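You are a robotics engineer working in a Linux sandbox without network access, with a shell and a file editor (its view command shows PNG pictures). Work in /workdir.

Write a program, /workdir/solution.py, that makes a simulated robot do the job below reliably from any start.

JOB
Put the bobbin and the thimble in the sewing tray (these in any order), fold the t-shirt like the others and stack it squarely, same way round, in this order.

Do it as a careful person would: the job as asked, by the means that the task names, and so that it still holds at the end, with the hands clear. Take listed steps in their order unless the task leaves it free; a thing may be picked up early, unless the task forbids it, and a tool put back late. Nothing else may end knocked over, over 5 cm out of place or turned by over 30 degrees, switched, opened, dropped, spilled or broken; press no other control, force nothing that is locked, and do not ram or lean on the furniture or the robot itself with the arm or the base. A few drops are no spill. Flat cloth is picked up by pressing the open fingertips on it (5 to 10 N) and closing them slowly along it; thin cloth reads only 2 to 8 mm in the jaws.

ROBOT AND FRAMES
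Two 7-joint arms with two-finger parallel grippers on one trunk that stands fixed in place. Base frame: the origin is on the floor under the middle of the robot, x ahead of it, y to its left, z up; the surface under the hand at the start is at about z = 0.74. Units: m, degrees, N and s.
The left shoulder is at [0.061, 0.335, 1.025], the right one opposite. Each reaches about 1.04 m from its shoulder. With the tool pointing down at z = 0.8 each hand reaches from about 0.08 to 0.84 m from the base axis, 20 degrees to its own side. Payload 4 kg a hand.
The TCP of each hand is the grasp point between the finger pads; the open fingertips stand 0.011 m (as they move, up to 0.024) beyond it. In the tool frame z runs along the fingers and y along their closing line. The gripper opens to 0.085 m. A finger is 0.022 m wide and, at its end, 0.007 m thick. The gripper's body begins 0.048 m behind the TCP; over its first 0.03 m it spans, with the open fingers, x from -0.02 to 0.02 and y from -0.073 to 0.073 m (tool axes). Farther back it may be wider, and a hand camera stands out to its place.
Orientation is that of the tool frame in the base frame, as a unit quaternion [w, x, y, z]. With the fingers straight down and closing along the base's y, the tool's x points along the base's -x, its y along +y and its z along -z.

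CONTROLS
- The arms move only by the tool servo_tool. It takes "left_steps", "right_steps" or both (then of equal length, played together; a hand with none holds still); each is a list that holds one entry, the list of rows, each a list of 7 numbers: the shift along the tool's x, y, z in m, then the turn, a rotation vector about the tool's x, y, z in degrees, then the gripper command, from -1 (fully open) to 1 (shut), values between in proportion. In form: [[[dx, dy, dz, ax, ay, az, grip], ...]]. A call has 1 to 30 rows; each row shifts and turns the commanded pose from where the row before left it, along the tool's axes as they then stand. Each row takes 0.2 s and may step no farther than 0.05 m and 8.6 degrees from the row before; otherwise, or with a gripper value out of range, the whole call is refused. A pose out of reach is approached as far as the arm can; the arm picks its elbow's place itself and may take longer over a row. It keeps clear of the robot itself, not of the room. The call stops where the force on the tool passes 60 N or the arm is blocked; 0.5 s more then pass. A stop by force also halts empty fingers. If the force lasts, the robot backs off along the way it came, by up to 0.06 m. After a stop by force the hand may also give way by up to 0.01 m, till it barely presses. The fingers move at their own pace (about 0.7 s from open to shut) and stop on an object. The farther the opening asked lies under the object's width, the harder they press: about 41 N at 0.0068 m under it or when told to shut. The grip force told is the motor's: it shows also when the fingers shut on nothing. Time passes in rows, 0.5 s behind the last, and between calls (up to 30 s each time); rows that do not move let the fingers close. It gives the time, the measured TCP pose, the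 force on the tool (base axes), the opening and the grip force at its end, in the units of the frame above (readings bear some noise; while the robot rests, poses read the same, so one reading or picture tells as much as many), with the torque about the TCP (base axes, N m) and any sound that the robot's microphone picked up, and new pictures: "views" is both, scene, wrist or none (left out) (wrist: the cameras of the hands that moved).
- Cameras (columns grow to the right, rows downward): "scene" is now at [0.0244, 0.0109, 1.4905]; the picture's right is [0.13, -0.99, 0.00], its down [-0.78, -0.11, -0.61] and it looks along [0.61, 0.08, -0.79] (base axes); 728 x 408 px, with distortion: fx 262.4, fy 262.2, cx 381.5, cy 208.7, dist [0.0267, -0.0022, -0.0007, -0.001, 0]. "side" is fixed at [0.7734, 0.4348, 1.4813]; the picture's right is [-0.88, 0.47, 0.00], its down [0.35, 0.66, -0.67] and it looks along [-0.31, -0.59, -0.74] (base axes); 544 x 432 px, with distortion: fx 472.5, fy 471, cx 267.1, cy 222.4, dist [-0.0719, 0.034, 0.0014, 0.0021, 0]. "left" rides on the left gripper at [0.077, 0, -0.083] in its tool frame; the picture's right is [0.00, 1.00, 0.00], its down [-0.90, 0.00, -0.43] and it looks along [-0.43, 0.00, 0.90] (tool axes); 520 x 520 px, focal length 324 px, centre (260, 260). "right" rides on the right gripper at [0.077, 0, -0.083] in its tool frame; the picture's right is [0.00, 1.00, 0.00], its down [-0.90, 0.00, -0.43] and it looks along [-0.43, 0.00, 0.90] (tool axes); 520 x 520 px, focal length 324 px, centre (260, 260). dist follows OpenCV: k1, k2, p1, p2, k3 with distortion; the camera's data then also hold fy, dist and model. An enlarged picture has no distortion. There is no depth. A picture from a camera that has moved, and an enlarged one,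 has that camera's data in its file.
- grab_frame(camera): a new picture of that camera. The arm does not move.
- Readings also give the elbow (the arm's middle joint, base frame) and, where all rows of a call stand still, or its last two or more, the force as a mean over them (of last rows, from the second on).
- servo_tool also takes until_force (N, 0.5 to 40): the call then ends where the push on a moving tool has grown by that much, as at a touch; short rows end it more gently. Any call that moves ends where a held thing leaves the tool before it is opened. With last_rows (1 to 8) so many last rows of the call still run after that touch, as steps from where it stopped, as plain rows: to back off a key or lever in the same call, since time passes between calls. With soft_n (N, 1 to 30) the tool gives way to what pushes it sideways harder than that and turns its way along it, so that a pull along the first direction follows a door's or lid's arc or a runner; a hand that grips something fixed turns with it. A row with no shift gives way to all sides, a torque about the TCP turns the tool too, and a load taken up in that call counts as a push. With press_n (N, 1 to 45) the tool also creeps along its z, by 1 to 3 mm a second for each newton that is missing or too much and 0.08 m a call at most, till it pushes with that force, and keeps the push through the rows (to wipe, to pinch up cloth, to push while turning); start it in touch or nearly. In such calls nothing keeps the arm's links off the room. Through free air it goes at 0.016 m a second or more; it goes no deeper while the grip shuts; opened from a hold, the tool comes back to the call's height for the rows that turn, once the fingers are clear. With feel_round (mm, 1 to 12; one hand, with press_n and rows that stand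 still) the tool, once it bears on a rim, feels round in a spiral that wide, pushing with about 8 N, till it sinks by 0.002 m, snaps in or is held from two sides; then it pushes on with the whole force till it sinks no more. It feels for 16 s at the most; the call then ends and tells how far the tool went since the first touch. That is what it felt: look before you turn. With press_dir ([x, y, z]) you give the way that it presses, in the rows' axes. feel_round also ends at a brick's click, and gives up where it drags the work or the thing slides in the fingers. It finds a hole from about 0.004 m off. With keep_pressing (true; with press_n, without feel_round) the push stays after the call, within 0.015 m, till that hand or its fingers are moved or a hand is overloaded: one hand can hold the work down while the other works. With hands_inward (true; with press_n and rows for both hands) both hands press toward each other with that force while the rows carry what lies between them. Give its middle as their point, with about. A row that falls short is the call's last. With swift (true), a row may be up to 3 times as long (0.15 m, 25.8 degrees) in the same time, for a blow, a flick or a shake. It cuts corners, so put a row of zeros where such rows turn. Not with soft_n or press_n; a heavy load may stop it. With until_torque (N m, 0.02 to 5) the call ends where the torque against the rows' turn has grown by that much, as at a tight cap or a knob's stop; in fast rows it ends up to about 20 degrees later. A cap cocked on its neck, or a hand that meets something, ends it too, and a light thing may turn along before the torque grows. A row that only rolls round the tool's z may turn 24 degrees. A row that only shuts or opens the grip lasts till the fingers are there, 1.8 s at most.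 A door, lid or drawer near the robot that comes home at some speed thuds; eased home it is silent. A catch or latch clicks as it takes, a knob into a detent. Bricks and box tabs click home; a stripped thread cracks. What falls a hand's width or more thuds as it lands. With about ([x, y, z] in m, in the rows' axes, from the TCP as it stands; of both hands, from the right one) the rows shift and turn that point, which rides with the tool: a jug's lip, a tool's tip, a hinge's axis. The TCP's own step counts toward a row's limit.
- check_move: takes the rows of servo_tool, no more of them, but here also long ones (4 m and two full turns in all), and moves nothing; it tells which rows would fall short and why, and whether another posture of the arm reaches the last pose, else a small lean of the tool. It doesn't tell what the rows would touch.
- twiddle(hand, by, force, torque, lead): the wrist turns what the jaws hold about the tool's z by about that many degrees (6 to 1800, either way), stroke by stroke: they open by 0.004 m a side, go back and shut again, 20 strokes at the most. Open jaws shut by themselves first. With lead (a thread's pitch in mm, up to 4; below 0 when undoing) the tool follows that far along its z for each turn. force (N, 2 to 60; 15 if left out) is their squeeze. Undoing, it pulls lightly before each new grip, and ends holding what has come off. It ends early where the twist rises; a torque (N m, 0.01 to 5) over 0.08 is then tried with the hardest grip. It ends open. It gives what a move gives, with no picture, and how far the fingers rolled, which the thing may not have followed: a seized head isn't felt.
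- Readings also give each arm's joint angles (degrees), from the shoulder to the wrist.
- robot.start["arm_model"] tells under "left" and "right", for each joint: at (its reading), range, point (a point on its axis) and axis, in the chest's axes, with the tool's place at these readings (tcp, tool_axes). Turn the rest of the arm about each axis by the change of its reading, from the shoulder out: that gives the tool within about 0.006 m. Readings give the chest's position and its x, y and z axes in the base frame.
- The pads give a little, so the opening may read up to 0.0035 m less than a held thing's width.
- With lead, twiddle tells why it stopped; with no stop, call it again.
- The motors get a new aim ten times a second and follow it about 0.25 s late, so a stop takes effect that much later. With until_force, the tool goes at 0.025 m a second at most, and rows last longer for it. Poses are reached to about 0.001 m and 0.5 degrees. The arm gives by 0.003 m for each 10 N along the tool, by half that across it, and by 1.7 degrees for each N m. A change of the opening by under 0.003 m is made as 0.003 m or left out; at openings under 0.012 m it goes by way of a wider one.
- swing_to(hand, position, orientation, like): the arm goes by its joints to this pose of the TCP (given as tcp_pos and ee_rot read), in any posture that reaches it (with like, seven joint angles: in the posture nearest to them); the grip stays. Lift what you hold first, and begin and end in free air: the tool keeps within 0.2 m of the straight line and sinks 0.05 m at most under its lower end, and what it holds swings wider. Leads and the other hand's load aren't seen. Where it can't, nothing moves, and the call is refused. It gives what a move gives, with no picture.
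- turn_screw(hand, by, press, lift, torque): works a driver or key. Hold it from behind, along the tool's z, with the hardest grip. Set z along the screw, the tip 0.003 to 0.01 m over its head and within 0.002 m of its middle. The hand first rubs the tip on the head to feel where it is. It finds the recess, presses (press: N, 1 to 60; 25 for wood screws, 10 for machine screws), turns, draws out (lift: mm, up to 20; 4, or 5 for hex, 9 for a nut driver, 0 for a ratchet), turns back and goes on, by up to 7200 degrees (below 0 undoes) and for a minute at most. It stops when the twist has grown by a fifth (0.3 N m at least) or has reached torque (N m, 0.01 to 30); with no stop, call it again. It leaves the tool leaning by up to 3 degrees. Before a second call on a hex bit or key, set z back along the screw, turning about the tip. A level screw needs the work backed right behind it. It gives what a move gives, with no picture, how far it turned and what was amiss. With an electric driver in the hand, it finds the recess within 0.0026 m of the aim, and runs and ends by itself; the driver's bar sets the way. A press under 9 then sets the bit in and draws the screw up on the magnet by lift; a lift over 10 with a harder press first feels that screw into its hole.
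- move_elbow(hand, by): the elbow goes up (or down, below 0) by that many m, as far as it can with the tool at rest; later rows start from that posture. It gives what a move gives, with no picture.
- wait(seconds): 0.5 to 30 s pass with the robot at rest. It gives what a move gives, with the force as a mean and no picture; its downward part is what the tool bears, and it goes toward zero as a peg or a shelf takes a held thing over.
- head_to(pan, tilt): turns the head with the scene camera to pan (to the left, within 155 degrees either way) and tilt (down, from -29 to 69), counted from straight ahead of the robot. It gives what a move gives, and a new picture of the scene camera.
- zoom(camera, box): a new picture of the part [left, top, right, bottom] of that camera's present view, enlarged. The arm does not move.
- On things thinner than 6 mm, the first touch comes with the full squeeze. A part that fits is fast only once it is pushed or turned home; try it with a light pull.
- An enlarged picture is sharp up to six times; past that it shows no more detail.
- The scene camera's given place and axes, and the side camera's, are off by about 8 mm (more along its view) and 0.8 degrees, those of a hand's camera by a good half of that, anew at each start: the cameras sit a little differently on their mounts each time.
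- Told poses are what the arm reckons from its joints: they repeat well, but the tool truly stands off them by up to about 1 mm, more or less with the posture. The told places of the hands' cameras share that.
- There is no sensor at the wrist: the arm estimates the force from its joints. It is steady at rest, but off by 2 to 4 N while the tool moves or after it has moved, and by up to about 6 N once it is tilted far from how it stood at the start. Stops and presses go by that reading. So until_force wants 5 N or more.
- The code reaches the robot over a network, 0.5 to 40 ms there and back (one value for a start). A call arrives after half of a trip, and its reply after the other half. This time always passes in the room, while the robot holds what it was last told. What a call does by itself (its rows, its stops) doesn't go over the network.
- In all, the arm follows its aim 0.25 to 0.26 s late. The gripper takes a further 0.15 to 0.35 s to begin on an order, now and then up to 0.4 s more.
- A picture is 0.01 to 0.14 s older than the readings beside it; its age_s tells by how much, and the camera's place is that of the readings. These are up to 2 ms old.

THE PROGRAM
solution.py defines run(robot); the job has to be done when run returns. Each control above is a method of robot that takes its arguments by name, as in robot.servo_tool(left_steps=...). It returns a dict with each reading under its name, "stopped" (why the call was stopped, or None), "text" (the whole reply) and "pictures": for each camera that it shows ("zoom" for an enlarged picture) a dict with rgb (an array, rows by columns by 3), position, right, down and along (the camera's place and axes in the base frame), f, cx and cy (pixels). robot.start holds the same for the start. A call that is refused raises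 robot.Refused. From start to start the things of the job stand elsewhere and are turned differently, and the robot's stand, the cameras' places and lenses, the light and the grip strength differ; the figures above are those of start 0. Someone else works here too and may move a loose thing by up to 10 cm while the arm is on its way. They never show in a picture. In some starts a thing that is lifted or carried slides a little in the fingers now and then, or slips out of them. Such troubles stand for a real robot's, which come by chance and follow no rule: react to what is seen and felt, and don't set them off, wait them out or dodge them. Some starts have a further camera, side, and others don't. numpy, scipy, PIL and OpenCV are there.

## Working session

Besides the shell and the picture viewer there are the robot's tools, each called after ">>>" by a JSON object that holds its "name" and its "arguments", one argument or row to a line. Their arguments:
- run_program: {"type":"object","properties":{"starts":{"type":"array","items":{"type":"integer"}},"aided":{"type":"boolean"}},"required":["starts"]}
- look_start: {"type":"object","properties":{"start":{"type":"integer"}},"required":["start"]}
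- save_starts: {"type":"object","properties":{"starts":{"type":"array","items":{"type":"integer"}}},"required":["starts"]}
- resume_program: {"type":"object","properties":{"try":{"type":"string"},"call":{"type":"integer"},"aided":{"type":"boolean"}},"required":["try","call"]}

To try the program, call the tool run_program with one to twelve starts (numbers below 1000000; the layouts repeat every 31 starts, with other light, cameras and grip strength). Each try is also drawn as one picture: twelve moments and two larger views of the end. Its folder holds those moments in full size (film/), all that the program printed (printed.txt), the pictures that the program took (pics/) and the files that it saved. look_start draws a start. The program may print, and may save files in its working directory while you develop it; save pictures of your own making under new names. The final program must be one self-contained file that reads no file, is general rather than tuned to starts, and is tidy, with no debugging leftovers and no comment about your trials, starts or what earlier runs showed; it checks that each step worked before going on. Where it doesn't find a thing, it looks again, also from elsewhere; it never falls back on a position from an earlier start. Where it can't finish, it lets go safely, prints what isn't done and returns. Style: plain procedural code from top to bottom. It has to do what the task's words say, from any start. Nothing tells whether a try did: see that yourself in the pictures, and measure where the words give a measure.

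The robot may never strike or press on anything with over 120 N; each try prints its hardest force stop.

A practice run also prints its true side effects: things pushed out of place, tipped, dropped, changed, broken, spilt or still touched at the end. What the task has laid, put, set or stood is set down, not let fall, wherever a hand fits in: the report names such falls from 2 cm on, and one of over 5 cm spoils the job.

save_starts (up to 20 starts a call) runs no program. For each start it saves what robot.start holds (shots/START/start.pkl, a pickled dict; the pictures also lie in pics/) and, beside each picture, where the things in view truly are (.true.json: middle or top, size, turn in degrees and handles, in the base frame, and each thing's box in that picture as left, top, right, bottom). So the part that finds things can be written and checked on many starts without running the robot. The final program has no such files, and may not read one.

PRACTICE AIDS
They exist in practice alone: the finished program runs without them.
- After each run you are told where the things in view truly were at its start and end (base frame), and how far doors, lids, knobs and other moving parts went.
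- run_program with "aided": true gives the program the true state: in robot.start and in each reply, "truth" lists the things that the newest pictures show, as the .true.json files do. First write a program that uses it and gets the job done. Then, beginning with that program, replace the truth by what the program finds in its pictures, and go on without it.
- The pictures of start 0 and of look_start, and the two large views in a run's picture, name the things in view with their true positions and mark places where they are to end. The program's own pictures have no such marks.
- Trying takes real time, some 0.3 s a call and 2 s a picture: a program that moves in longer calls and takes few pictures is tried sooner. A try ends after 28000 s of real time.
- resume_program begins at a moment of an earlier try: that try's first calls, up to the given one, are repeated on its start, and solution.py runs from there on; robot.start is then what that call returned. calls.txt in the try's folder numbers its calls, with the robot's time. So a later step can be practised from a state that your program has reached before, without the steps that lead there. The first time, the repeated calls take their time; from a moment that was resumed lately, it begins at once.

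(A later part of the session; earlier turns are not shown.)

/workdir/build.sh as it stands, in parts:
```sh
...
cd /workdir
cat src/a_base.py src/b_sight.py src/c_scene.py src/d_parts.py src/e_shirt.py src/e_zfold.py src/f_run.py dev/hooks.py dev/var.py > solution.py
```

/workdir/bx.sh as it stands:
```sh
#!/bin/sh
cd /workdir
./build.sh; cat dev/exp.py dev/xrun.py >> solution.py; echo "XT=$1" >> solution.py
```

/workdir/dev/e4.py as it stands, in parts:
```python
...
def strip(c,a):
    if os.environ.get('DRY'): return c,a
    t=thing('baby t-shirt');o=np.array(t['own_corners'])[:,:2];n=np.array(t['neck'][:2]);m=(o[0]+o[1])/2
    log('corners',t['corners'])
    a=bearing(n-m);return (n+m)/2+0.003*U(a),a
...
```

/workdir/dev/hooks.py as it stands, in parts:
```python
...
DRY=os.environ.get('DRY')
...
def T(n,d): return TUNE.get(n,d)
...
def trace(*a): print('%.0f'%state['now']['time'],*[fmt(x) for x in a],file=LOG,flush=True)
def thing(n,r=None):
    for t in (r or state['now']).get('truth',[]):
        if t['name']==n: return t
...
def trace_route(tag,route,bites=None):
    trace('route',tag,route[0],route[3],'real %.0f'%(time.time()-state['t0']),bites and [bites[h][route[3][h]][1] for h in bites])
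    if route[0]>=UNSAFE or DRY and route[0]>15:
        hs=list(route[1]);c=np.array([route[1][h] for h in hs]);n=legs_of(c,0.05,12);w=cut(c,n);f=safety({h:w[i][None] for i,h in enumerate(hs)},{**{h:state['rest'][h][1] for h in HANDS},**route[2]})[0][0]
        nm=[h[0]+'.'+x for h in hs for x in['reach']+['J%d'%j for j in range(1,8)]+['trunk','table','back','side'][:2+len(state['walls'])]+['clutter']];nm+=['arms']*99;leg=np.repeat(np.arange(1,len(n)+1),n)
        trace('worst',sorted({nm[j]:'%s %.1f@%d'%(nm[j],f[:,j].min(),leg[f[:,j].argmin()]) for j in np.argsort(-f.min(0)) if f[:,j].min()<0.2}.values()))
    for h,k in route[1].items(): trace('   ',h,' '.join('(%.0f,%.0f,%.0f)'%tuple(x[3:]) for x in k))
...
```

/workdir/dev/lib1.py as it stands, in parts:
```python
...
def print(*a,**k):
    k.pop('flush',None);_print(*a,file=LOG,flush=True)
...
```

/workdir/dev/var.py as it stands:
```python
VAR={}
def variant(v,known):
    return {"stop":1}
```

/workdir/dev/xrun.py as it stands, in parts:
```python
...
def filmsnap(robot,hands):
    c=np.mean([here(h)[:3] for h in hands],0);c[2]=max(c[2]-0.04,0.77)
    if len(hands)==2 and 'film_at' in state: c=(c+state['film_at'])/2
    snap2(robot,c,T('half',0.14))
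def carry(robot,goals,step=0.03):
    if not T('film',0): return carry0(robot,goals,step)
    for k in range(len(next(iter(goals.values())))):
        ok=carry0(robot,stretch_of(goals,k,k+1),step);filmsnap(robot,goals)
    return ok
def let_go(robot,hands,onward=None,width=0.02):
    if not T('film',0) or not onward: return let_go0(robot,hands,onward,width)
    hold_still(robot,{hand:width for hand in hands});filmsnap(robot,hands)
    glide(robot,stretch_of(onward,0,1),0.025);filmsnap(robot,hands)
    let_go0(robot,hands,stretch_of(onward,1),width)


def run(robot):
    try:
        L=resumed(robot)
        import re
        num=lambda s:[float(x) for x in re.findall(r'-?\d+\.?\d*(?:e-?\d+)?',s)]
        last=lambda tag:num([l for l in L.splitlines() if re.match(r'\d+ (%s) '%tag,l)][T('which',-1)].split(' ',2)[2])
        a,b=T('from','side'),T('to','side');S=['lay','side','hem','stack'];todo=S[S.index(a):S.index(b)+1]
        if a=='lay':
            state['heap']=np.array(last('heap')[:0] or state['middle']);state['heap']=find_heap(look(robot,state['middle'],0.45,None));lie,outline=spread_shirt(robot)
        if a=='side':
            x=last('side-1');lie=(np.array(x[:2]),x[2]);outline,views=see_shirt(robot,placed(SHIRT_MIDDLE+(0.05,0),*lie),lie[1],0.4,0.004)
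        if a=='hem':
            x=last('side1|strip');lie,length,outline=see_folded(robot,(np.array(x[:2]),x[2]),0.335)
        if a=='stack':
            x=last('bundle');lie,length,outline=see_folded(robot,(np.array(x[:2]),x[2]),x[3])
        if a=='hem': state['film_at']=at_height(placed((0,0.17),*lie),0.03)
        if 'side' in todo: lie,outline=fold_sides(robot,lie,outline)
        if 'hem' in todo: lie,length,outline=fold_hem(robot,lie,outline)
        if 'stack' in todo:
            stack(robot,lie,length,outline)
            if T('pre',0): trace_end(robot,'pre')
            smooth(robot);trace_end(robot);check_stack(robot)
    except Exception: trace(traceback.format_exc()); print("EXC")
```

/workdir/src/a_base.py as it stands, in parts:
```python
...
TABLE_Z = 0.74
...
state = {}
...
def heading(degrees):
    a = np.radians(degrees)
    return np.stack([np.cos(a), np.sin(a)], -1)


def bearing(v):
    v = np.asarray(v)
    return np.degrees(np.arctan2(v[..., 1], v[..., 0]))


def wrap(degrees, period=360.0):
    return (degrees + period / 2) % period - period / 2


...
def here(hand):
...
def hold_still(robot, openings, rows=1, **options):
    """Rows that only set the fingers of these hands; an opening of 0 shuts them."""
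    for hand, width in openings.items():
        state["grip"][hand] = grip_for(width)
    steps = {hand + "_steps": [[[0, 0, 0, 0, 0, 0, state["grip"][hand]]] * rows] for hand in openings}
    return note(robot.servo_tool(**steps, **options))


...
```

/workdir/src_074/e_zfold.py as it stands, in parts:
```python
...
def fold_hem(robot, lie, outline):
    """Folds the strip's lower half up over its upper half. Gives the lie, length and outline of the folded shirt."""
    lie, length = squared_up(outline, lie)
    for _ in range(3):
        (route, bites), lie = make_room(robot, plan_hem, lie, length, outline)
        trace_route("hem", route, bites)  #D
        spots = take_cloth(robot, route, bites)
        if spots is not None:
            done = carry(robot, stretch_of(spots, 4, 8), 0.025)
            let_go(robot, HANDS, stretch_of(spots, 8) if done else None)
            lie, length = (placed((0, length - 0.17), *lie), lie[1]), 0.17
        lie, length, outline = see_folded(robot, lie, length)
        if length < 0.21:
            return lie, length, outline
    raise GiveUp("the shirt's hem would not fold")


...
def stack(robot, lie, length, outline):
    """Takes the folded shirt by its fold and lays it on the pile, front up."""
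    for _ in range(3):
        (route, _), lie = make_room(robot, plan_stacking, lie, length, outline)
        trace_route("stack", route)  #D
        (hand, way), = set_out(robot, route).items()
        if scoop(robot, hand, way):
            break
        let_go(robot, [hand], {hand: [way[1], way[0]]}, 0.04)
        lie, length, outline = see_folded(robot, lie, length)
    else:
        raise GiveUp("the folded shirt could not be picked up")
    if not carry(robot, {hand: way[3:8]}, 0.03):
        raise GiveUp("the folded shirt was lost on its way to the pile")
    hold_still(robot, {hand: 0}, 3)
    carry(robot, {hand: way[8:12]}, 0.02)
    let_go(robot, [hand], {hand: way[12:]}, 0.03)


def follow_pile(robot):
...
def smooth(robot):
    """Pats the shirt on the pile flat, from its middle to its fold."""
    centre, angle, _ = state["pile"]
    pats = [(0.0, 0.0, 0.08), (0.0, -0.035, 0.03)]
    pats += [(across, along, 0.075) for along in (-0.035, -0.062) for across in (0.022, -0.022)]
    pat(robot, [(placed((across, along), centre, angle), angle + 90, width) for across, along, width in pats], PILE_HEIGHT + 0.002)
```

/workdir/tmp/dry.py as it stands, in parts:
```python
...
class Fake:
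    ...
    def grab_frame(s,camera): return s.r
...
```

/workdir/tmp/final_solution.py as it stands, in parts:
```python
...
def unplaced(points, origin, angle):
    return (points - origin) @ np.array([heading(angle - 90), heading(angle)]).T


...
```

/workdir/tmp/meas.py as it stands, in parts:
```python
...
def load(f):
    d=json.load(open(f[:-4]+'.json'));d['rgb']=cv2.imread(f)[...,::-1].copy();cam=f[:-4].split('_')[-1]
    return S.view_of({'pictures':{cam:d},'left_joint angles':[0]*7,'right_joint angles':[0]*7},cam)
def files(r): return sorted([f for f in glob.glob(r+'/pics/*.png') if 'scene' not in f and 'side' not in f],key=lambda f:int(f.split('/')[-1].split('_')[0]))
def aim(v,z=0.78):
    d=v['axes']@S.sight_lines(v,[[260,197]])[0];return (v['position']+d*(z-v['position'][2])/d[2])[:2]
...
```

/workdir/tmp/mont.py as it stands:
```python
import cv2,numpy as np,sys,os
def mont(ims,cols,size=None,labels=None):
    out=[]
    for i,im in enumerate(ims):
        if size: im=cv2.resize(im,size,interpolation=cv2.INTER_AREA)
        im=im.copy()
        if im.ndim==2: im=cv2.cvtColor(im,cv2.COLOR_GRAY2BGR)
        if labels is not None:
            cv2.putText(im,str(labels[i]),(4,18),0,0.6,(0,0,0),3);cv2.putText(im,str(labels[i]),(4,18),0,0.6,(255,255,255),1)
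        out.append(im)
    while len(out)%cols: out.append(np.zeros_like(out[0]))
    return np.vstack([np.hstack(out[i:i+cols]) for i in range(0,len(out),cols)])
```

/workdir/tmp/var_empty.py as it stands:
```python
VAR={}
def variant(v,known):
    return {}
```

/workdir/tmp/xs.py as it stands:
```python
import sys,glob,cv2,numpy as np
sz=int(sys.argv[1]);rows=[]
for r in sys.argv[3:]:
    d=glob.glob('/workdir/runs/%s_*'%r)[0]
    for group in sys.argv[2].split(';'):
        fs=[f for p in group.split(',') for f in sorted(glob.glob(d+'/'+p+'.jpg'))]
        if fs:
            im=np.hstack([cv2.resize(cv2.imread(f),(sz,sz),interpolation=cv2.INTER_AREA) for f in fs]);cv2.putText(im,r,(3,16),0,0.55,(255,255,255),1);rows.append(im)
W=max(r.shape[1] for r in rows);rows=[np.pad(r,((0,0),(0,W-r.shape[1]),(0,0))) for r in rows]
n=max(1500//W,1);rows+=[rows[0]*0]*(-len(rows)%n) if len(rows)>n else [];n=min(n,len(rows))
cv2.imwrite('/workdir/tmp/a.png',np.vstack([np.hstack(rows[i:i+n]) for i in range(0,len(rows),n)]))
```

>>> {"name": "run_program", "arguments": {
  "starts": [775,776,779,780,785]
}}

```text
start 775: the program ran to its end; ended at 71 s after 28 calls; force stops 0; side effects: none; picture: runs/075_start775/film.png
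truly, at the start (base frame, m): bobbin middle [0.543, -0.034, 0.759], turned -164.0 degrees; tee tray top [0.632, 0.14, 0.744], turned 0.0 degrees; thimble middle [0.504, 0.032, 0.751], turned 64.0 degrees; baby t-shirt middle [0.728, -0.117, 0.763], its own corners (two of the hem, then the upper outer ends) [[0.775, -0.174, 0.775], [0.625, -0.151, 0.742], [0.73, -0.02, 0.741], [0.797, -0.16, 0.767]], the middle of its top edge [0.786, -0.173, 0.742], 25% lying open; reel divider middle [0.517, 0.29, 0.771], turned 0.0 degrees; end cheek middle [0.555, 0.275, 0.771], turned 0.0 degrees; reel divider middle [0.593, 0.29, 0.771], turned 0.0 degrees; reel divider middle [0.631, 0.29, 0.771], turned 0.0 degrees; sewing tray middle [0.632, 0.14, 0.754], turned 0.0 degrees; upright holder middle [0.612, 0.29, 0.747], turned 0.0 degrees; end cheek middle [0.669, 0.275, 0.771], turned 0.0 degrees; reel divider middle [0.707, 0.29, 0.771], turned 0.0 degrees; folded baby t-shirt middle [0.737, -0.322, 0.77], turned -83.0 degrees; folded baby t-shirt middle [0.747, -0.314, 0.75], turned -86.0 degrees; guide bar middle [0.486, 0.475, 0.764], turned -180.0 degrees; rod knob middle [0.518, 0.475, 0.759], turned -180.0 degrees
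truly, at the end (base frame, m): bobbin middle [0.543, -0.034, 0.759], turned -164.0 degrees; tee tray top [0.632, 0.14, 0.744], turned 0.0 degrees; thimble middle [0.504, 0.032, 0.751], turned 64.0 degrees; baby t-shirt middle [0.728, -0.117, 0.763], its own corners (two of the hem, then the upper outer ends) [[0.775, -0.174, 0.775], [0.625, -0.151, 0.742], [0.73, -0.02, 0.741], [0.797, -0.16, 0.767]], the middle of its top edge [0.786, -0.173, 0.742], 25% lying open; folded baby t-shirt middle [0.737, -0.322, 0.77], turned -83.0 degrees; folded baby t-shirt middle [0.747, -0.314, 0.75], turned -86.0 degrees; guide bar middle [0.486, 0.475, 0.764], turned -180.0 degrees; rod knob middle [0.518, 0.475, 0.759], turned -180.0 degrees; rod holder middle [0.517, 0.475, 0.752], turned -90.0 degrees; reel rod middle [0.55, 0.478, 0.764], turned -180.0 degrees; reel divider middle [0.517, 0.29, 0.771], turned 0.0 degrees; end cheek middle [0.555, 0.275, 0.771], turned 0.0 degrees; reel divider middle [0.593, 0.29, 0.771], turned 0.0 degrees; reel divider middle [0.631, 0.29, 0.771], turned 0.0 degrees; upright holder middle [0.612, 0.29, 0.747], turned 0.0 degrees; dispenser board middle [0.681, 0.475, 0.75], turned -90.0 degrees

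start 776: the program ran to its end; ended at 73 s after 28 calls; force stops 0; side effects: none; picture: runs/075_start776/film.png
truly, at the start (base frame, m): bobbin middle [0.41, -0.064, 0.759], turned 29.0 degrees; tee tray top [0.532, 0.14, 0.744], turned 0.0 degrees; thimble middle [0.453, -0.006, 0.751], turned -49.0 degrees; baby t-shirt middle [0.579, -0.047, 0.763], its own corners (two of the hem, then the upper outer ends) [[0.636, -0.095, 0.775], [0.484, -0.1, 0.742], [0.563, 0.048, 0.741], [0.655, -0.077, 0.767]], the middle of its top edge [0.647, -0.092, 0.742], 25% lying open; sewing tray middle [0.532, 0.14, 0.754], turned 0.0 degrees; reel divider middle [0.531, 0.29, 0.771], turned 0.0 degrees; reel divider middle [0.493, 0.29, 0.771], turned 0.0 degrees; end cheek middle [0.569, 0.275, 0.771], turned 0.0 degrees; end cheek middle [0.455, 0.275, 0.771], turned 0.0 degrees; reel divider middle [0.607, 0.29, 0.771], turned 0.0 degrees; upright holder middle [0.512, 0.29, 0.747], turned 0.0 degrees; reel divider middle [0.417, 0.29, 0.771], turned 0.0 degrees; folded baby t-shirt middle [0.507, -0.346, 0.77], turned -66.0 degrees; folded baby t-shirt middle [0.513, -0.334, 0.75], turned -69.0 degrees; rod knob middle [0.418, 0.475, 0.759], turned -180.0 degrees; dispenser board middle [0.581, 0.475, 0.75], turned -90.0 degrees
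truly, at the end (base frame, m): bobbin middle [0.41, -0.064, 0.759], turned 29.0 degrees; tee tray top [0.532, 0.14, 0.744], turned 0.0 degrees; thimble middle [0.453, -0.006, 0.751], turned -49.0 degrees; baby t-shirt middle [0.579, -0.047, 0.763], its own corners (two of the hem, then the upper outer ends) [[0.636, -0.095, 0.775], [0.484, -0.1, 0.742], [0.563, 0.048, 0.741], [0.655, -0.077, 0.767]], the middle of its top edge [0.647, -0.092, 0.742], 25% lying open; folded baby t-shirt middle [0.507, -0.346, 0.77], turned -66.0 degrees; folded baby t-shirt middle [0.513, -0.334, 0.75], turned -69.0 degrees; guide bar middle [0.386, 0.475, 0.764], turned -180.0 degrees; rod knob middle [0.418, 0.475, 0.759], turned -180.0 degrees; reel rod middle [0.45, 0.478, 0.764], turned -180.0 degrees; rod holder middle [0.417, 0.475, 0.752], turned -90.0 degrees; reel divider middle [0.417, 0.29, 0.771], turned 0.0 degrees; end cheek middle [0.455, 0.275, 0.771], turned 0.0 degrees; reel divider middle [0.493, 0.29, 0.771], turned 0.0 degrees; reel divider middle [0.531, 0.29, 0.771], turned 0.0 degrees; dispenser board middle [0.581, 0.475, 0.75], turned -90.0 degrees; upright holder middle [0.512, 0.29, 0.747], turned 0.0 degrees

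start 779: the program ran to its end; ended at 72 s after 28 calls; force stops 0; side effects: none; picture: runs/075_start779/film.png
truly, at the start (base frame, m): bobbin middle [0.612, -0.089, 0.759], turned -114.0 degrees; tee tray top [0.632, 0.09, 0.744], turned 0.0 degrees; thimble middle [0.523, 0.012, 0.751], turned -98.0 degrees; baby t-shirt middle [0.703, -0.172, 0.763], its own corners (two of the hem, then the upper outer ends) [[0.744, -0.234, 0.775], [0.597, -0.196, 0.742], [0.714, -0.076, 0.741], [0.767, -0.222, 0.767]], the middle of its top edge [0.755, -0.234, 0.742], 25% lying open; reel divider middle [0.517, 0.24, 0.771], turned 0.0 degrees; end cheek middle [0.555, 0.225, 0.771], turned 0.0 degrees; reel divider middle [0.593, 0.24, 0.771], turned 0.0 degrees; reel divider middle [0.631, 0.24, 0.771], turned 0.0 degrees; upright holder middle [0.612, 0.24, 0.747], turned 0.0 degrees; sewing tray middle [0.632, 0.09, 0.754], turned 0.0 degrees; end cheek middle [0.669, 0.225, 0.771], turned 0.0 degrees; guide bar middle [0.486, 0.425, 0.764], turned -180.0 degrees; reel divider middle [0.707, 0.24, 0.771], turned 0.0 degrees; rod knob middle [0.517, 0.425, 0.759], turned -180.0 degrees; rod holder middle [0.517, 0.425, 0.752], turned -90.0 degrees; folded baby t-shirt middle [0.609, -0.388, 0.77], turned -112.0 degrees
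truly, at the end (base frame, m): bobbin middle [0.612, -0.089, 0.759], turned -114.0 degrees; tee tray top [0.632, 0.09, 0.744], turned 0.0 degrees; thimble middle [0.523, 0.012, 0.751], turned -98.0 degrees; baby t-shirt middle [0.703, -0.172, 0.763], its own corners (two of the hem, then the upper outer ends) [[0.744, -0.234, 0.775], [0.597, -0.196, 0.742], [0.714, -0.076, 0.741], [0.767, -0.222, 0.767]], the middle of its top edge [0.755, -0.234, 0.742], 25% lying open; folded baby t-shirt middle [0.609, -0.388, 0.77], turned -112.0 degrees; folded baby t-shirt middle [0.617, -0.392, 0.75], turned -114.0 degrees; guide bar middle [0.486, 0.425, 0.764], turned -180.0 degrees; rod knob middle [0.517, 0.425, 0.759], turned -180.0 degrees; reel rod middle [0.55, 0.428, 0.764], turned -180.0 degrees; rod holder middle [0.517, 0.425, 0.752], turned -90.0 degrees; reel divider middle [0.517, 0.24, 0.771], turned 0.0 degrees; end cheek middle [0.555, 0.225, 0.771], turned 0.0 degrees; reel divider middle [0.593, 0.24, 0.771], turned 0.0 degrees; dispenser board middle [0.681, 0.425, 0.75], turned -90.0 degrees; reel divider middle [0.631, 0.24, 0.771], turned 0.0 degrees; upright holder middle [0.612, 0.24, 0.747], turned 0.0 degrees

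start 780: the program ran to its end; ended at 73 s after 28 calls; force stops 0; side effects: none; picture: runs/075_start780/film.png
truly, at the start (base frame, m): bobbin middle [0.389, -0.159, 0.759], turned -26.0 degrees; tee tray top [0.482, 0.09, 0.744], turned 0.0 degrees; thimble middle [0.386, -0.308, 0.751], turned -72.0 degrees; baby t-shirt middle [0.574, -0.179, 0.763], its own corners (two of the hem, then the upper outer ends) [[0.645, -0.2, 0.775], [0.508, -0.265, 0.742], [0.521, -0.097, 0.741], [0.656, -0.176, 0.767]], the middle of its top edge [0.654, -0.192, 0.742], 25% lying open; folded baby t-shirt middle [0.602, -0.376, 0.77], turned -87.0 degrees; sewing tray middle [0.482, 0.09, 0.754], turned 0.0 degrees; folded baby t-shirt middle [0.611, -0.371, 0.75], turned -89.0 degrees; end cheek middle [0.405, 0.225, 0.771], turned 0.0 degrees; reel divider middle [0.367, 0.24, 0.771], turned 0.0 degrees; reel divider middle [0.443, 0.24, 0.771], turned 0.0 degrees; reel divider middle [0.481, 0.24, 0.771], turned 0.0 degrees; end cheek middle [0.519, 0.225, 0.771], turned 0.0 degrees; upright holder middle [0.462, 0.24, 0.747], turned 0.0 degrees; reel divider middle [0.557, 0.24, 0.771], turned 0.0 degrees
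truly, at the end (base frame, m): bobbin middle [0.389, -0.159, 0.759], turned -26.0 degrees; tee tray top [0.482, 0.09, 0.744], turned 0.0 degrees; thimble middle [0.386, -0.308, 0.751], turned -72.0 degrees; baby t-shirt middle [0.574, -0.179, 0.763], its own corners (two of the hem, then the upper outer ends) [[0.645, -0.2, 0.775], [0.508, -0.265, 0.742], [0.521, -0.097, 0.741], [0.656, -0.176, 0.767]], the middle of its top edge [0.654, -0.192, 0.742], 25% lying open; folded baby t-shirt middle [0.602, -0.376, 0.77], turned -87.0 degrees; folded baby t-shirt middle [0.611, -0.371, 0.75], turned -89.0 degrees; reel rod middle [0.4, 0.428, 0.764], turned -180.0 degrees; guide bar middle [0.336, 0.425, 0.764], turned -180.0 degrees; rod knob middle [0.367, 0.425, 0.759], turned -180.0 degrees; rod holder middle [0.367, 0.425, 0.752], turned -90.0 degrees; dispenser board middle [0.531, 0.425, 0.75], turned -90.0 degrees; reel divider middle [0.367, 0.24, 0.771], turned 0.0 degrees; reel divider middle [0.443, 0.24, 0.771], turned 0.0 degrees; end cheek middle [0.405, 0.225, 0.771], turned 0.0 degrees; reel divider middle [0.481, 0.24, 0.771], turned 0.0 degrees; upright holder middle [0.462, 0.24, 0.747], turned 0.0 degrees

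start 785: the program ran to its end; ended at 70 s after 28 calls; force stops 0; side effects: none; picture: runs/075_start785/film.png
truly, at the start (base frame, m): bobbin middle [0.403, -0.148, 0.759], turned 141.0 degrees; tee tray top [0.528, -0.16, 0.744], turned 96.0 degrees; thimble middle [0.466, -0.418, 0.751], turned 80.0 degrees; baby t-shirt middle [0.596, -0.386, 0.763], its own corners (two of the hem, then the upper outer ends) [[0.665, -0.414, 0.775], [0.522, -0.465, 0.742], [0.551, -0.299, 0.741], [0.678, -0.391, 0.767]], the middle of its top edge [0.674, -0.407, 0.742], 25% lying open; reel divider middle [0.543, 0.04, 0.771], turned 0.0 degrees; end cheek middle [0.505, 0.025, 0.771], turned 0.0 degrees; reel divider middle [0.581, 0.04, 0.771], turned 0.0 degrees; end cheek middle [0.619, 0.025, 0.771], turned 0.0 degrees; reel divider middle [0.467, 0.04, 0.771], turned 0.0 degrees; upright holder middle [0.562, 0.04, 0.747], turned 0.0 degrees; reel divider middle [0.657, 0.04, 0.771], turned 0.0 degrees; sewing tray middle [0.528, -0.16, 0.754], turned 96.0 degrees; rod knob middle [0.468, 0.225, 0.759], turned -180.0 degrees; guide bar middle [0.436, 0.225, 0.764], turned -180.0 degrees; rod holder middle [0.467, 0.225, 0.752], turned -90.0 degrees; dispenser board middle [0.631, 0.225, 0.75], turned -90.0 degrees
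truly, at the end (base frame, m): bobbin middle [0.403, -0.148, 0.759], turned 141.0 degrees; tee tray top [0.528, -0.16, 0.744], turned 96.0 degrees; thimble middle [0.466, -0.418, 0.751], turned 80.0 degrees; baby t-shirt middle [0.596, -0.386, 0.763], its own corners (two of the hem, then the upper outer ends) [[0.665, -0.414, 0.775], [0.522, -0.465, 0.742], [0.551, -0.299, 0.741], [0.678, -0.391, 0.767]], the middle of its top edge [0.674, -0.407, 0.742], 25% lying open; folded baby t-shirt middle [0.65, -0.601, 0.77], turned -56.0 degrees; folded baby t-shirt middle [0.653, -0.594, 0.75], turned -59.0 degrees; reel rod middle [0.5, 0.228, 0.764], turned -180.0 degrees; guide bar middle [0.436, 0.225, 0.764], turned -180.0 degrees; rod knob middle [0.468, 0.225, 0.759], turned -180.0 degrees; rod holder middle [0.467, 0.225, 0.752], turned -90.0 degrees; dispenser board middle [0.631, 0.225, 0.75], turned -90.0 degrees
```

```bash
cd /workdir; cp tmp/var_empty.py dev/var.py; cat > tmp/fake.py <<'EOF'
import sys; sys.path.insert(0,'/workdir/tmp')
from meas import *
# fake.py finalrun surveyrun starts : writes the lies of the last looks into the survey run's log
for s in sys.argv[3].split(','):
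    fs=files(f'/workdir/runs/{sys.argv[1]}_start{s}');S.state.update(mount={},casts={})
    vs=[load(f) for f in fs];done=len(open(f'/workdir/runs/{sys.argv[1]}_start{s}/printed.txt').read().strip())==0
    v=vs[-6:-4] if done else vs[-2:]
    c=np.mean([aim(w,0.74) for w in v],0);a=np.mean([S.wrap(S.bearing(w['axes'][:2,0])+90-90,180)+90 for w in v])
    L=0.17 if done else 0.335;o=c-L/2*S.heading(a)
    line='1 %s (%.3f %.3f) %.1f %.3f'%('bundle' if done else 'strip',*o,a,L);print(s,line)
    open(f'/workdir/runs/{sys.argv[2]}_start{s}/log.txt','a').write(line+'\n')
EOF
python3 tmp/fake.py 074 075 775,776,779,780,785; ls runs/075_start780/pics | head -5; ls runs/074_start77[569]/pics/000_side.png; sh bx.sh "{'run':'075','from':'stack','to':'stack','film':1,'pre':1}"
```

```text
775 1 bundle (0.522 -0.099) 103.3 0.170
776 1 bundle (0.680 0.047) 85.4 0.170
779 1 bundle (0.583 -0.074) 142.8 0.170
780 1 bundle (0.666 -0.378) 175.2 0.170
785 1 strip (0.578 -0.519) 123.2 0.335
000_left.json
000_left.png
000_right.json
000_right.png
000_scene.json
runs/074_start775/pics/000_side.png
runs/074_start776/pics/000_side.png
runs/074_start779/pics/000_side.png
```

```bash
cd /workdir; sed -i 's/    v=vs\[-6:-4\] if done else vs\[-2:\]/    v=[w for w in vs if S.norm(aim(w)-aim(vs[-1]))>0.06][-2:] if done else vs[-2:]/' tmp/fake.py; python3 tmp/fake.py 074 075 775,776,779,780; ls runs/074_start780/pics | grep png | tail -12 | tr '\n' ' '; sed -n '158,181p' runs/074_start780/calls.txt | tr '\n' ';'
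```

```text
775 1 bundle (0.522 -0.099) 103.3 0.170
776 1 bundle (0.680 0.047) 85.4 0.170
779 1 bundle (0.583 -0.074) 142.8 0.170
780 1 bundle (0.496 -0.159) 118.1 0.170
143_right.png 146_right.png 167_right.png 170_right.png 194_right.png 196_right.png 198_right.png 200_right.png 211_right.png 214_right.png 249_right.png 251_right.png 158 391.1 s swing_to;159 394.2 s swing_to;160 399.1 s swing_to;161 400.2 s servo_tool;162 403.6 s swing_to;163 404.3 s servo_tool;164 408.3 s swing_to;165 409.1 s servo_tool;166 411.8 s swing_to;167 412.6 s servo_tool;168 423.8 s swing_to;169 425.6 s swing_to;170 426.8 s servo_tool;171 427.9 s servo_tool;172 430.4 s servo_tool;173 432.8 s servo_tool;174 433.9 s servo_tool;175 437.9 s swing_to;176 443.2 s swing_to;177 443.9 s servo_tool;178 453.4 s swing_to;179 454.1 s servo_tool;180 457.9 s swing_to;181 459.7 s servo_tool;
```

>>> {"name": "resume_program", "arguments": {
  "try": "074_start779",
  "call": 148
}}

```text
start 779: the program ran to its end; ended at 521 s after 91 calls; force stops 0; side effects: none; picture: runs/076_start779/film.png
truly, at the start (base frame, m): bobbin middle [0.612, -0.089, 0.759], turned -114.0 degrees; tee tray top [0.632, 0.09, 0.744], turned 0.0 degrees; thimble middle [0.523, 0.012, 0.751], turned -98.0 degrees; baby t-shirt middle [0.703, -0.172, 0.763], its own corners (two of the hem, then the upper outer ends) [[0.744, -0.234, 0.775], [0.597, -0.196, 0.742], [0.714, -0.076, 0.741], [0.767, -0.222, 0.767]], the middle of its top edge [0.755, -0.234, 0.742], 25% lying open; reel divider middle [0.517, 0.24, 0.771], turned 0.0 degrees; end cheek middle [0.555, 0.225, 0.771], turned 0.0 degrees; reel divider middle [0.593, 0.24, 0.771], turned 0.0 degrees; reel divider middle [0.631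, 0.24, 0.771], turned 0.0 degrees; upright holder middle [0.612, 0.24, 0.747], turned 0.0 degrees; sewing tray middle [0.632, 0.09, 0.754], turned 0.0 degrees; end cheek middle [0.669, 0.225, 0.771], turned 0.0 degrees; guide bar middle [0.486, 0.425, 0.764], turned -180.0 degrees; reel divider middle [0.707, 0.24, 0.771], turned 0.0 degrees; rod knob middle [0.517, 0.425, 0.759], turned -180.0 degrees; rod holder middle [0.517, 0.425, 0.752], turned -90.0 degrees; folded baby t-shirt middle [0.609, -0.388, 0.77], turned -112.0 degrees
truly, at the end (base frame, m): bobbin middle [0.605, 0.092, 0.763], turned -129.0 degrees; tee tray top [0.632, 0.09, 0.744], turned 0.0 degrees; thimble middle [0.659, 0.09, 0.755], turned -76.0 degrees; baby t-shirt middle [0.585, -0.38, 0.791], its own corners (two of the hem, then the upper outer ends) [[0.691, -0.369, 0.786], [0.634, -0.49, 0.774], [0.58, -0.356, 0.799], [0.567, -0.389, 0.786]], the middle of its top edge [0.667, -0.397, 0.798], 31% lying open; folded baby t-shirt middle [0.609, -0.388, 0.77], turned -112.0 degrees; folded baby t-shirt middle [0.617, -0.392, 0.75], turned -114.0 degrees; guide bar middle [0.486, 0.425, 0.764], turned -180.0 degrees; rod knob middle [0.517, 0.425, 0.759], turned -180.0 degrees; reel rod middle [0.55, 0.428, 0.764], turned -180.0 degrees; rod holder middle [0.517, 0.425, 0.752], turned -90.0 degrees; reel divider middle [0.517, 0.24, 0.771], turned 0.0 degrees; end cheek middle [0.555, 0.225, 0.771], turned 0.0 degrees; reel divider middle [0.593, 0.24, 0.771], turned 0.0 degrees; dispenser board middle [0.681, 0.425, 0.75], turned -90.0 degrees; reel divider middle [0.631, 0.24, 0.771], turned 0.0 degrees; upright holder middle [0.612, 0.24, 0.747], turned 0.0 degrees
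```

```bash
cd /workdir; cut -c1-200 runs/076_start779/log.txt; python3 tmp/xs.py 300 'mside0[1-5];mside0[6-9],mside10;mscene0[1-5];mscene0[6-9],mscene10' 076
```

```text
414 TUNE /workdir/runs/075_start779 0 {'run': '075', 'from': 'stack', 'to': 'stack', 'film': 1, 'pre': 1}
425 bundle ([ 0.581 -0.089] 138.1) 0.1814 0.1697 top None
425    relief [ 6. 26. 42. 44.]
425 route stack 6.316 {'right': 0} real 16 None
425     right (-132,-32,30) (-132,-38,37) (-132,-41,37) (-132,-20,18) (-132,2,-0) (-128,2,0) (-119,1,1) (-111,-0,0) (-111,4,-2) (-111,13,-5) (-111,23,-9) (-111,17,-9) (-111,16,-9) (-111,28,-17)
445 scooped 0.0067 [   0.562   -0.066    0.762 -131.94   -40.87    36.769]
446 carry None (0.0067)
448 carry None (0.0064)
450 carry None (0.0064)
452 carry None (0.0064)
454 carry None (0.0064)
456 carry None (0.0064)
457 carry None (0.0064)
459 carry None (0.0064)
460 carry None (0.0064)
475 END None real 190
475 pat 0 {'right': 0}
513 END None real 314
521 pile [ 0.595 -0.385] 335 [0.176 0.17  0.176 0.17 ] [ 4.083  5.609  4.474 17.494] [-0.008  0.012]
521 check ([ 0.003 -0.01 ] -2 [0.17  0.176] [0.163 0.156])
```

View /workdir/tmp/a.png

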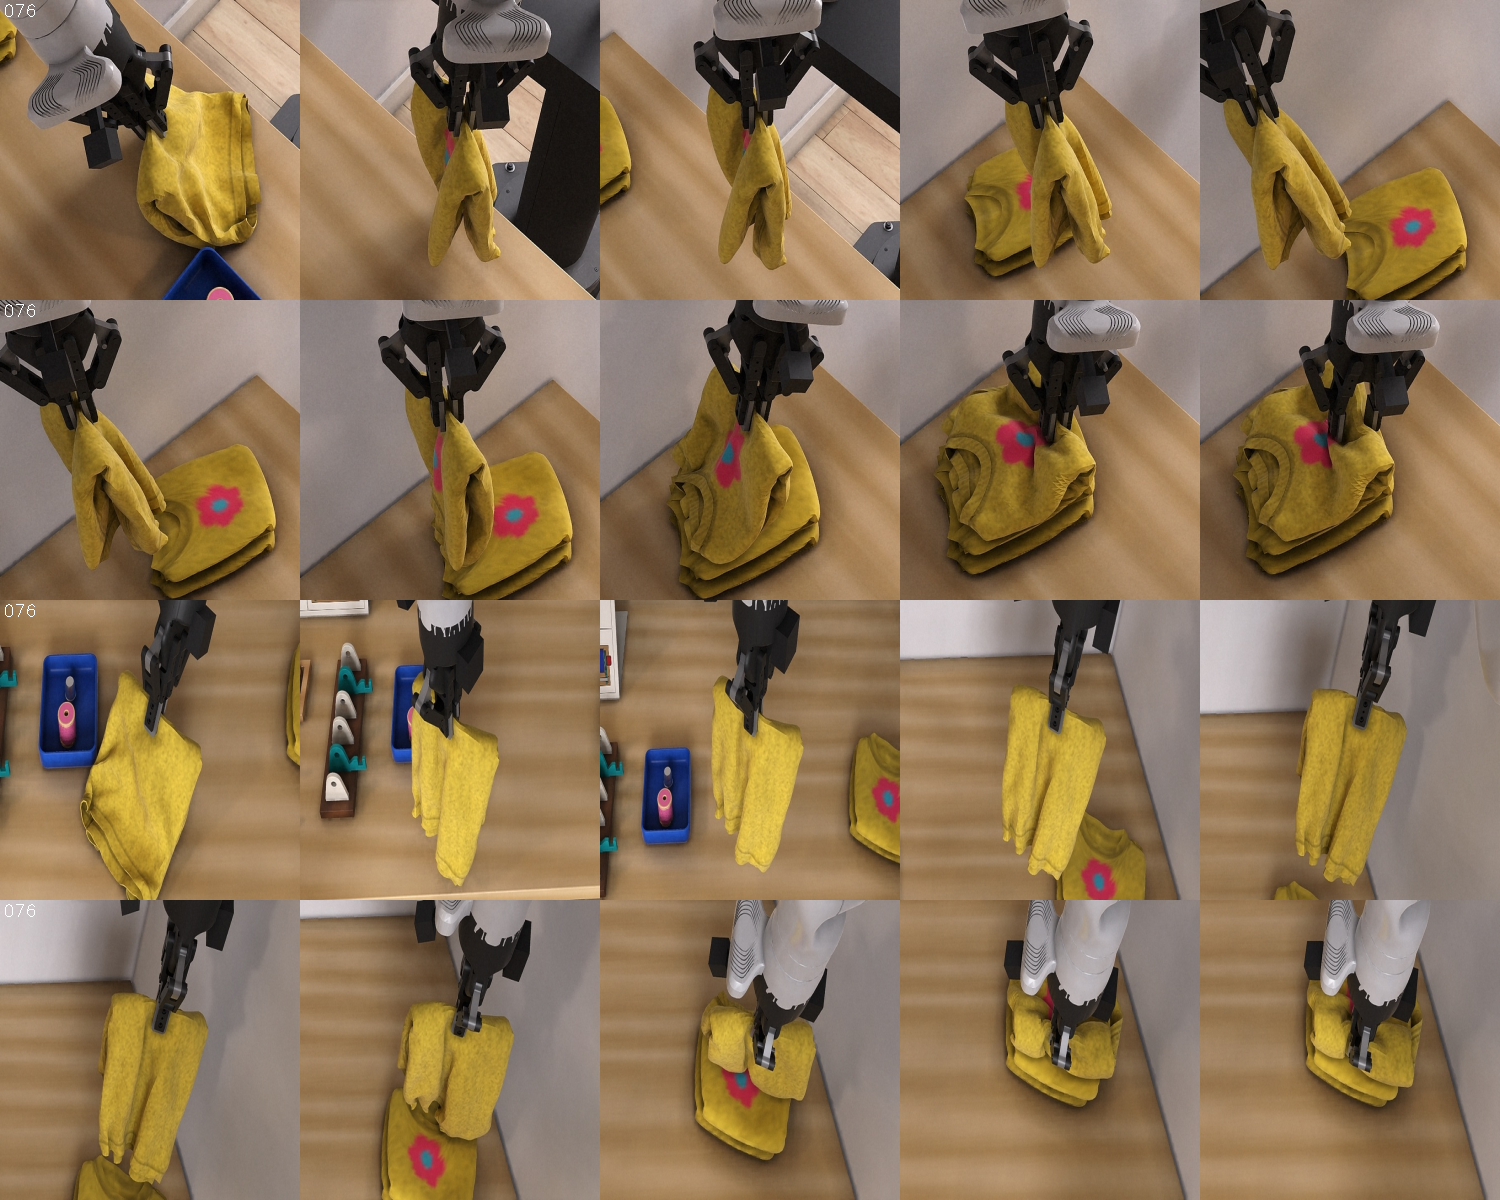

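```bash
cd /workdir; cat >> dev/hooks.py <<'EOF'

def corners_now(tag,lie=None):
    if DRY or not T('tr',0): return
    robot=state['robot'];t=thing('baby t-shirt',robot.grab_frame(camera='scene'))
    if not t: return trace('corn',tag,None)
    c=np.array(t['corners']);c[:,2]-=TABLE_Z
    if lie is None: h=here('right');c[:,:2]=unplaced(c[:,:2],h[:2],h[3]-90)
    else: c[:,:2]=unplaced(c[:,:2],*lie)
    trace('corn',tag,(c*1000).round().astype(int).tolist())
EOF
python3 - <<'EOF'
def sub(f,a,b):
    s=open(f).read()
    assert s.count(a)==1,(f,a,s.count(a))
    open(f,'w').write(s.replace(a,b))
Z='src/e_zfold.py'
sub(Z,'''        trace_route("stack", route)  #D
''','''        trace_route("stack", route)  #D
        corners_now("bundle", lie)  #D
''')
sub(Z,'''        trace_route("hem", route, bites)  #D
''','''        trace_route("hem", route, bites)  #D
        corners_now("strip", lie)  #D
''')
sub(Z,'''    hold_still(robot, {hand: 0}, 3)
''','''    hold_still(robot, {hand: 0}, 3)
    corners_now("hang")  #D
''')
sub(Z,'''    let_go(robot, [hand], {hand: way[12:]}, 0.03)
''','''    let_go(robot, [hand], {hand: way[12:]}, 0.03)
    corners_now("laid", state["pile"][:2])  #D
''')
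sub('dev/exp.py','''filmsnap(robot,goals)
''','''filmsnap(robot,goals) if T('film',0)==1 else corners_now('k')
''')
sub('dev/exp.py',"if not T('film',0) or not onward","if T('film',0)!=1 or not onward")
sub('dev/xrun.py',"            smooth(robot);","            if T('nopat',0): return\n            smooth(robot);")
EOF
sh bx.sh "{'run':'075','from':'stack','to':'stack','film':2,'tr':1,'nopat':1}"
```

```text
Traceback (most recent call last):
  File "<stdin>", line 22, in <module>
  File "<stdin>", line 3, in sub
AssertionError: ('dev/exp.py', 'filmsnap(robot,goals)\n', 0)
```

>>> {"name": "resume_program", "arguments": {
  "try": "074_start779",
  "call": 148,
  "aided": true
}}

```text
start 779: the program ran to its end; ended at 511 s after 88 calls; force stops 0; side effects: none; picture: runs/077_start779/film.png
truly, at the start (base frame, m): bobbin middle [0.612, -0.089, 0.759], turned -114.0 degrees; tee tray top [0.632, 0.09, 0.744], turned 0.0 degrees; thimble middle [0.523, 0.012, 0.751], turned -98.0 degrees; baby t-shirt middle [0.703, -0.172, 0.763], its own corners (two of the hem, then the upper outer ends) [[0.744, -0.234, 0.775], [0.597, -0.196, 0.742], [0.714, -0.076, 0.741], [0.767, -0.222, 0.767]], the middle of its top edge [0.755, -0.234, 0.742], 25% lying open; reel divider middle [0.517, 0.24, 0.771], turned 0.0 degrees; end cheek middle [0.555, 0.225, 0.771], turned 0.0 degrees; reel divider middle [0.593, 0.24, 0.771], turned 0.0 degrees; reel divider middle [0.631, 0.24, 0.771], turned 0.0 degrees; upright holder middle [0.612, 0.24, 0.747], turned 0.0 degrees; sewing tray middle [0.632, 0.09, 0.754], turned 0.0 degrees; end cheek middle [0.669, 0.225, 0.771], turned 0.0 degrees; guide bar middle [0.486, 0.425, 0.764], turned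 -180.0 degrees; reel divider middle [0.707, 0.24, 0.771], turned 0.0 degrees; rod knob middle [0.517, 0.425, 0.759], turned -180.0 degrees; rod holder middle [0.517, 0.425, 0.752], turned -90.0 degrees; folded baby t-shirt middle [0.609, -0.388, 0.77], turned -112.0 degrees
truly, at the end (base frame, m): bobbin middle [0.605, 0.092, 0.763], turned -129.0 degrees; tee tray top [0.632, 0.09, 0.744], turned 0.0 degrees; thimble middle [0.659, 0.09, 0.755], turned -76.0 degrees; baby t-shirt middle [0.583, -0.381, 0.791], its own corners (two of the hem, then the upper outer ends) [[0.686, -0.368, 0.784], [0.633, -0.488, 0.773], [0.578, -0.359, 0.799], [0.562, -0.389, 0.785]], the middle of its top edge [0.661, -0.394, 0.789], 31% lying open; folded baby t-shirt middle [0.609, -0.388, 0.77], turned -112.0 degrees; folded baby t-shirt middle [0.617, -0.392, 0.75], turned -114.0 degrees; guide bar middle [0.486, 0.425, 0.764], turned -180.0 degrees; rod knob middle [0.517, 0.425, 0.759], turned -180.0 degrees; reel rod middle [0.55, 0.428, 0.764], turned -180.0 degrees; rod holder middle [0.517, 0.425, 0.752], turned -90.0 degrees; reel divider middle [0.517, 0.24, 0.771], turned 0.0 degrees; end cheek middle [0.555, 0.225, 0.771], turned 0.0 degrees; reel divider middle [0.593, 0.24, 0.771], turned 0.0 degrees; dispenser board middle [0.681, 0.425, 0.75], turned -90.0 degrees; reel divider middle [0.631, 0.24, 0.771], turned 0.0 degrees; upright holder middle [0.612, 0.24, 0.747], turned 0.0 degrees
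```

```bash
cd /workdir; grep -v carry runs/077_start779/log.txt | cut -c1-200
```

```text
414 TUNE /workdir/runs/075_start779 0 {'run': '075', 'from': 'stack', 'to': 'stack', 'film': 2, 'tr': 1, 'nopat': 1}
425 bundle ([ 0.582 -0.089] 138.2) 0.1813 0.1696 top 0.786
425    relief [ 6. 24. 42. 44.]
425 route stack 6.499 {'right': 0} real 12 None
425     right (-132,-32,30) (-132,-38,37) (-132,-41,37) (-131,-20,18) (-132,2,-0) (-128,2,0) (-119,1,1) (-111,-0,0) (-111,4,-2) (-111,13,-5) (-111,23,-9) (-111,17,-9) (-111,16,-9) (-111,28,-17)
425 corn bundle ((-77 182 16) (-80 5 15) (84 6 22) (72 164 3))
442 scooped 0.0067 [   0.562   -0.066    0.762 -131.805  -40.868   36.685]
453 corn hang ((-56 41 106) (-62 -45 218) (67 -46 136) (71 26 150))
465 corn laid ((88 -86 54) (91 70 29) (-76 51 45) (-69 -90 61))
465 pat 0 {'right': 0}
504 END {'corners': [[0.488, -0.433, 0.783], [0.634, -0.494, 0.765], [0.681, -0.332, 0.785], [0.549, -0.283, 0.787]], 'top_z': 0.812, 'neck': [0.661, -0.394, 0.789]} real 327
511 pile [ 0.594 -0.384] 337 [0.172 0.174 0.172 0.174] [ 4.182  5.447  3.278 19.628] [-0.011  0.011]
511 check ([ 0.003 -0.012] 0 [0.174 0.172] [0.163 0.156])
```

```bash
cd /workdir; python3 - <<'EOF'
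import json,glob
f=sorted(glob.glob('shots/*/pics/*scene*.true.json')+glob.glob('shots/*/*scene*.true.json'))[0]
d=json.load(open(f)); d=d if isinstance(d,list) else d.get('things',d)
print([t for t in d if t['name']=='baby t-shirt']); print([t for t in d if t['name'].startswith('folded')][:1])
EOF
grep -n "filmsnap(robot,goals)" dev/xrun.py dev/exp.py; grep -n "smooth" dev/xrun.py dev/exp.py; wc -l dev/*.py
```

```text
[{'name': 'baby t-shirt', 'centre': [0.728, -0.117, 0.763], 'corners': [[0.621, -0.144, 0.748], [0.772, -0.192, 0.742], [0.81, -0.077, 0.748], [0.721, -0.009, 0.743]], 'top_z': 0.81, 'own_corners': [[0.775, -0.174, 0.775], [0.625, -0.151, 0.742], [0.73, -0.02, 0.741], [0.797, -0.16, 0.767]], 'lies_open': 0.25, 'neck': [0.786, -0.173, 0.742], 'box': [409, 169, 462, 211]}]
[]
dev/xrun.py:10:        ok=carry0(robot,stretch_of(goals,k,k+1),step);filmsnap(robot,goals)
dev/xrun.py:40:            smooth(robot);trace_end(robot);check_stack(robot)
   44 dev/e1.py
   39 dev/e2.py
   55 dev/e3.py
   33 dev/e3a.py
   82 dev/e4.py
   58 dev/e5.py
   23 dev/exp.py
  115 dev/hooks.py
   36 dev/k1.py
  107 dev/lib0.py
   38 dev/lib1.py
   40 dev/lib2.py
    3 dev/var.py
  149 dev/x0.py
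   41 dev/xrun.py
   24 dev/xrun_old.py
   33 dev/xrun_stack.py
  920 total
```

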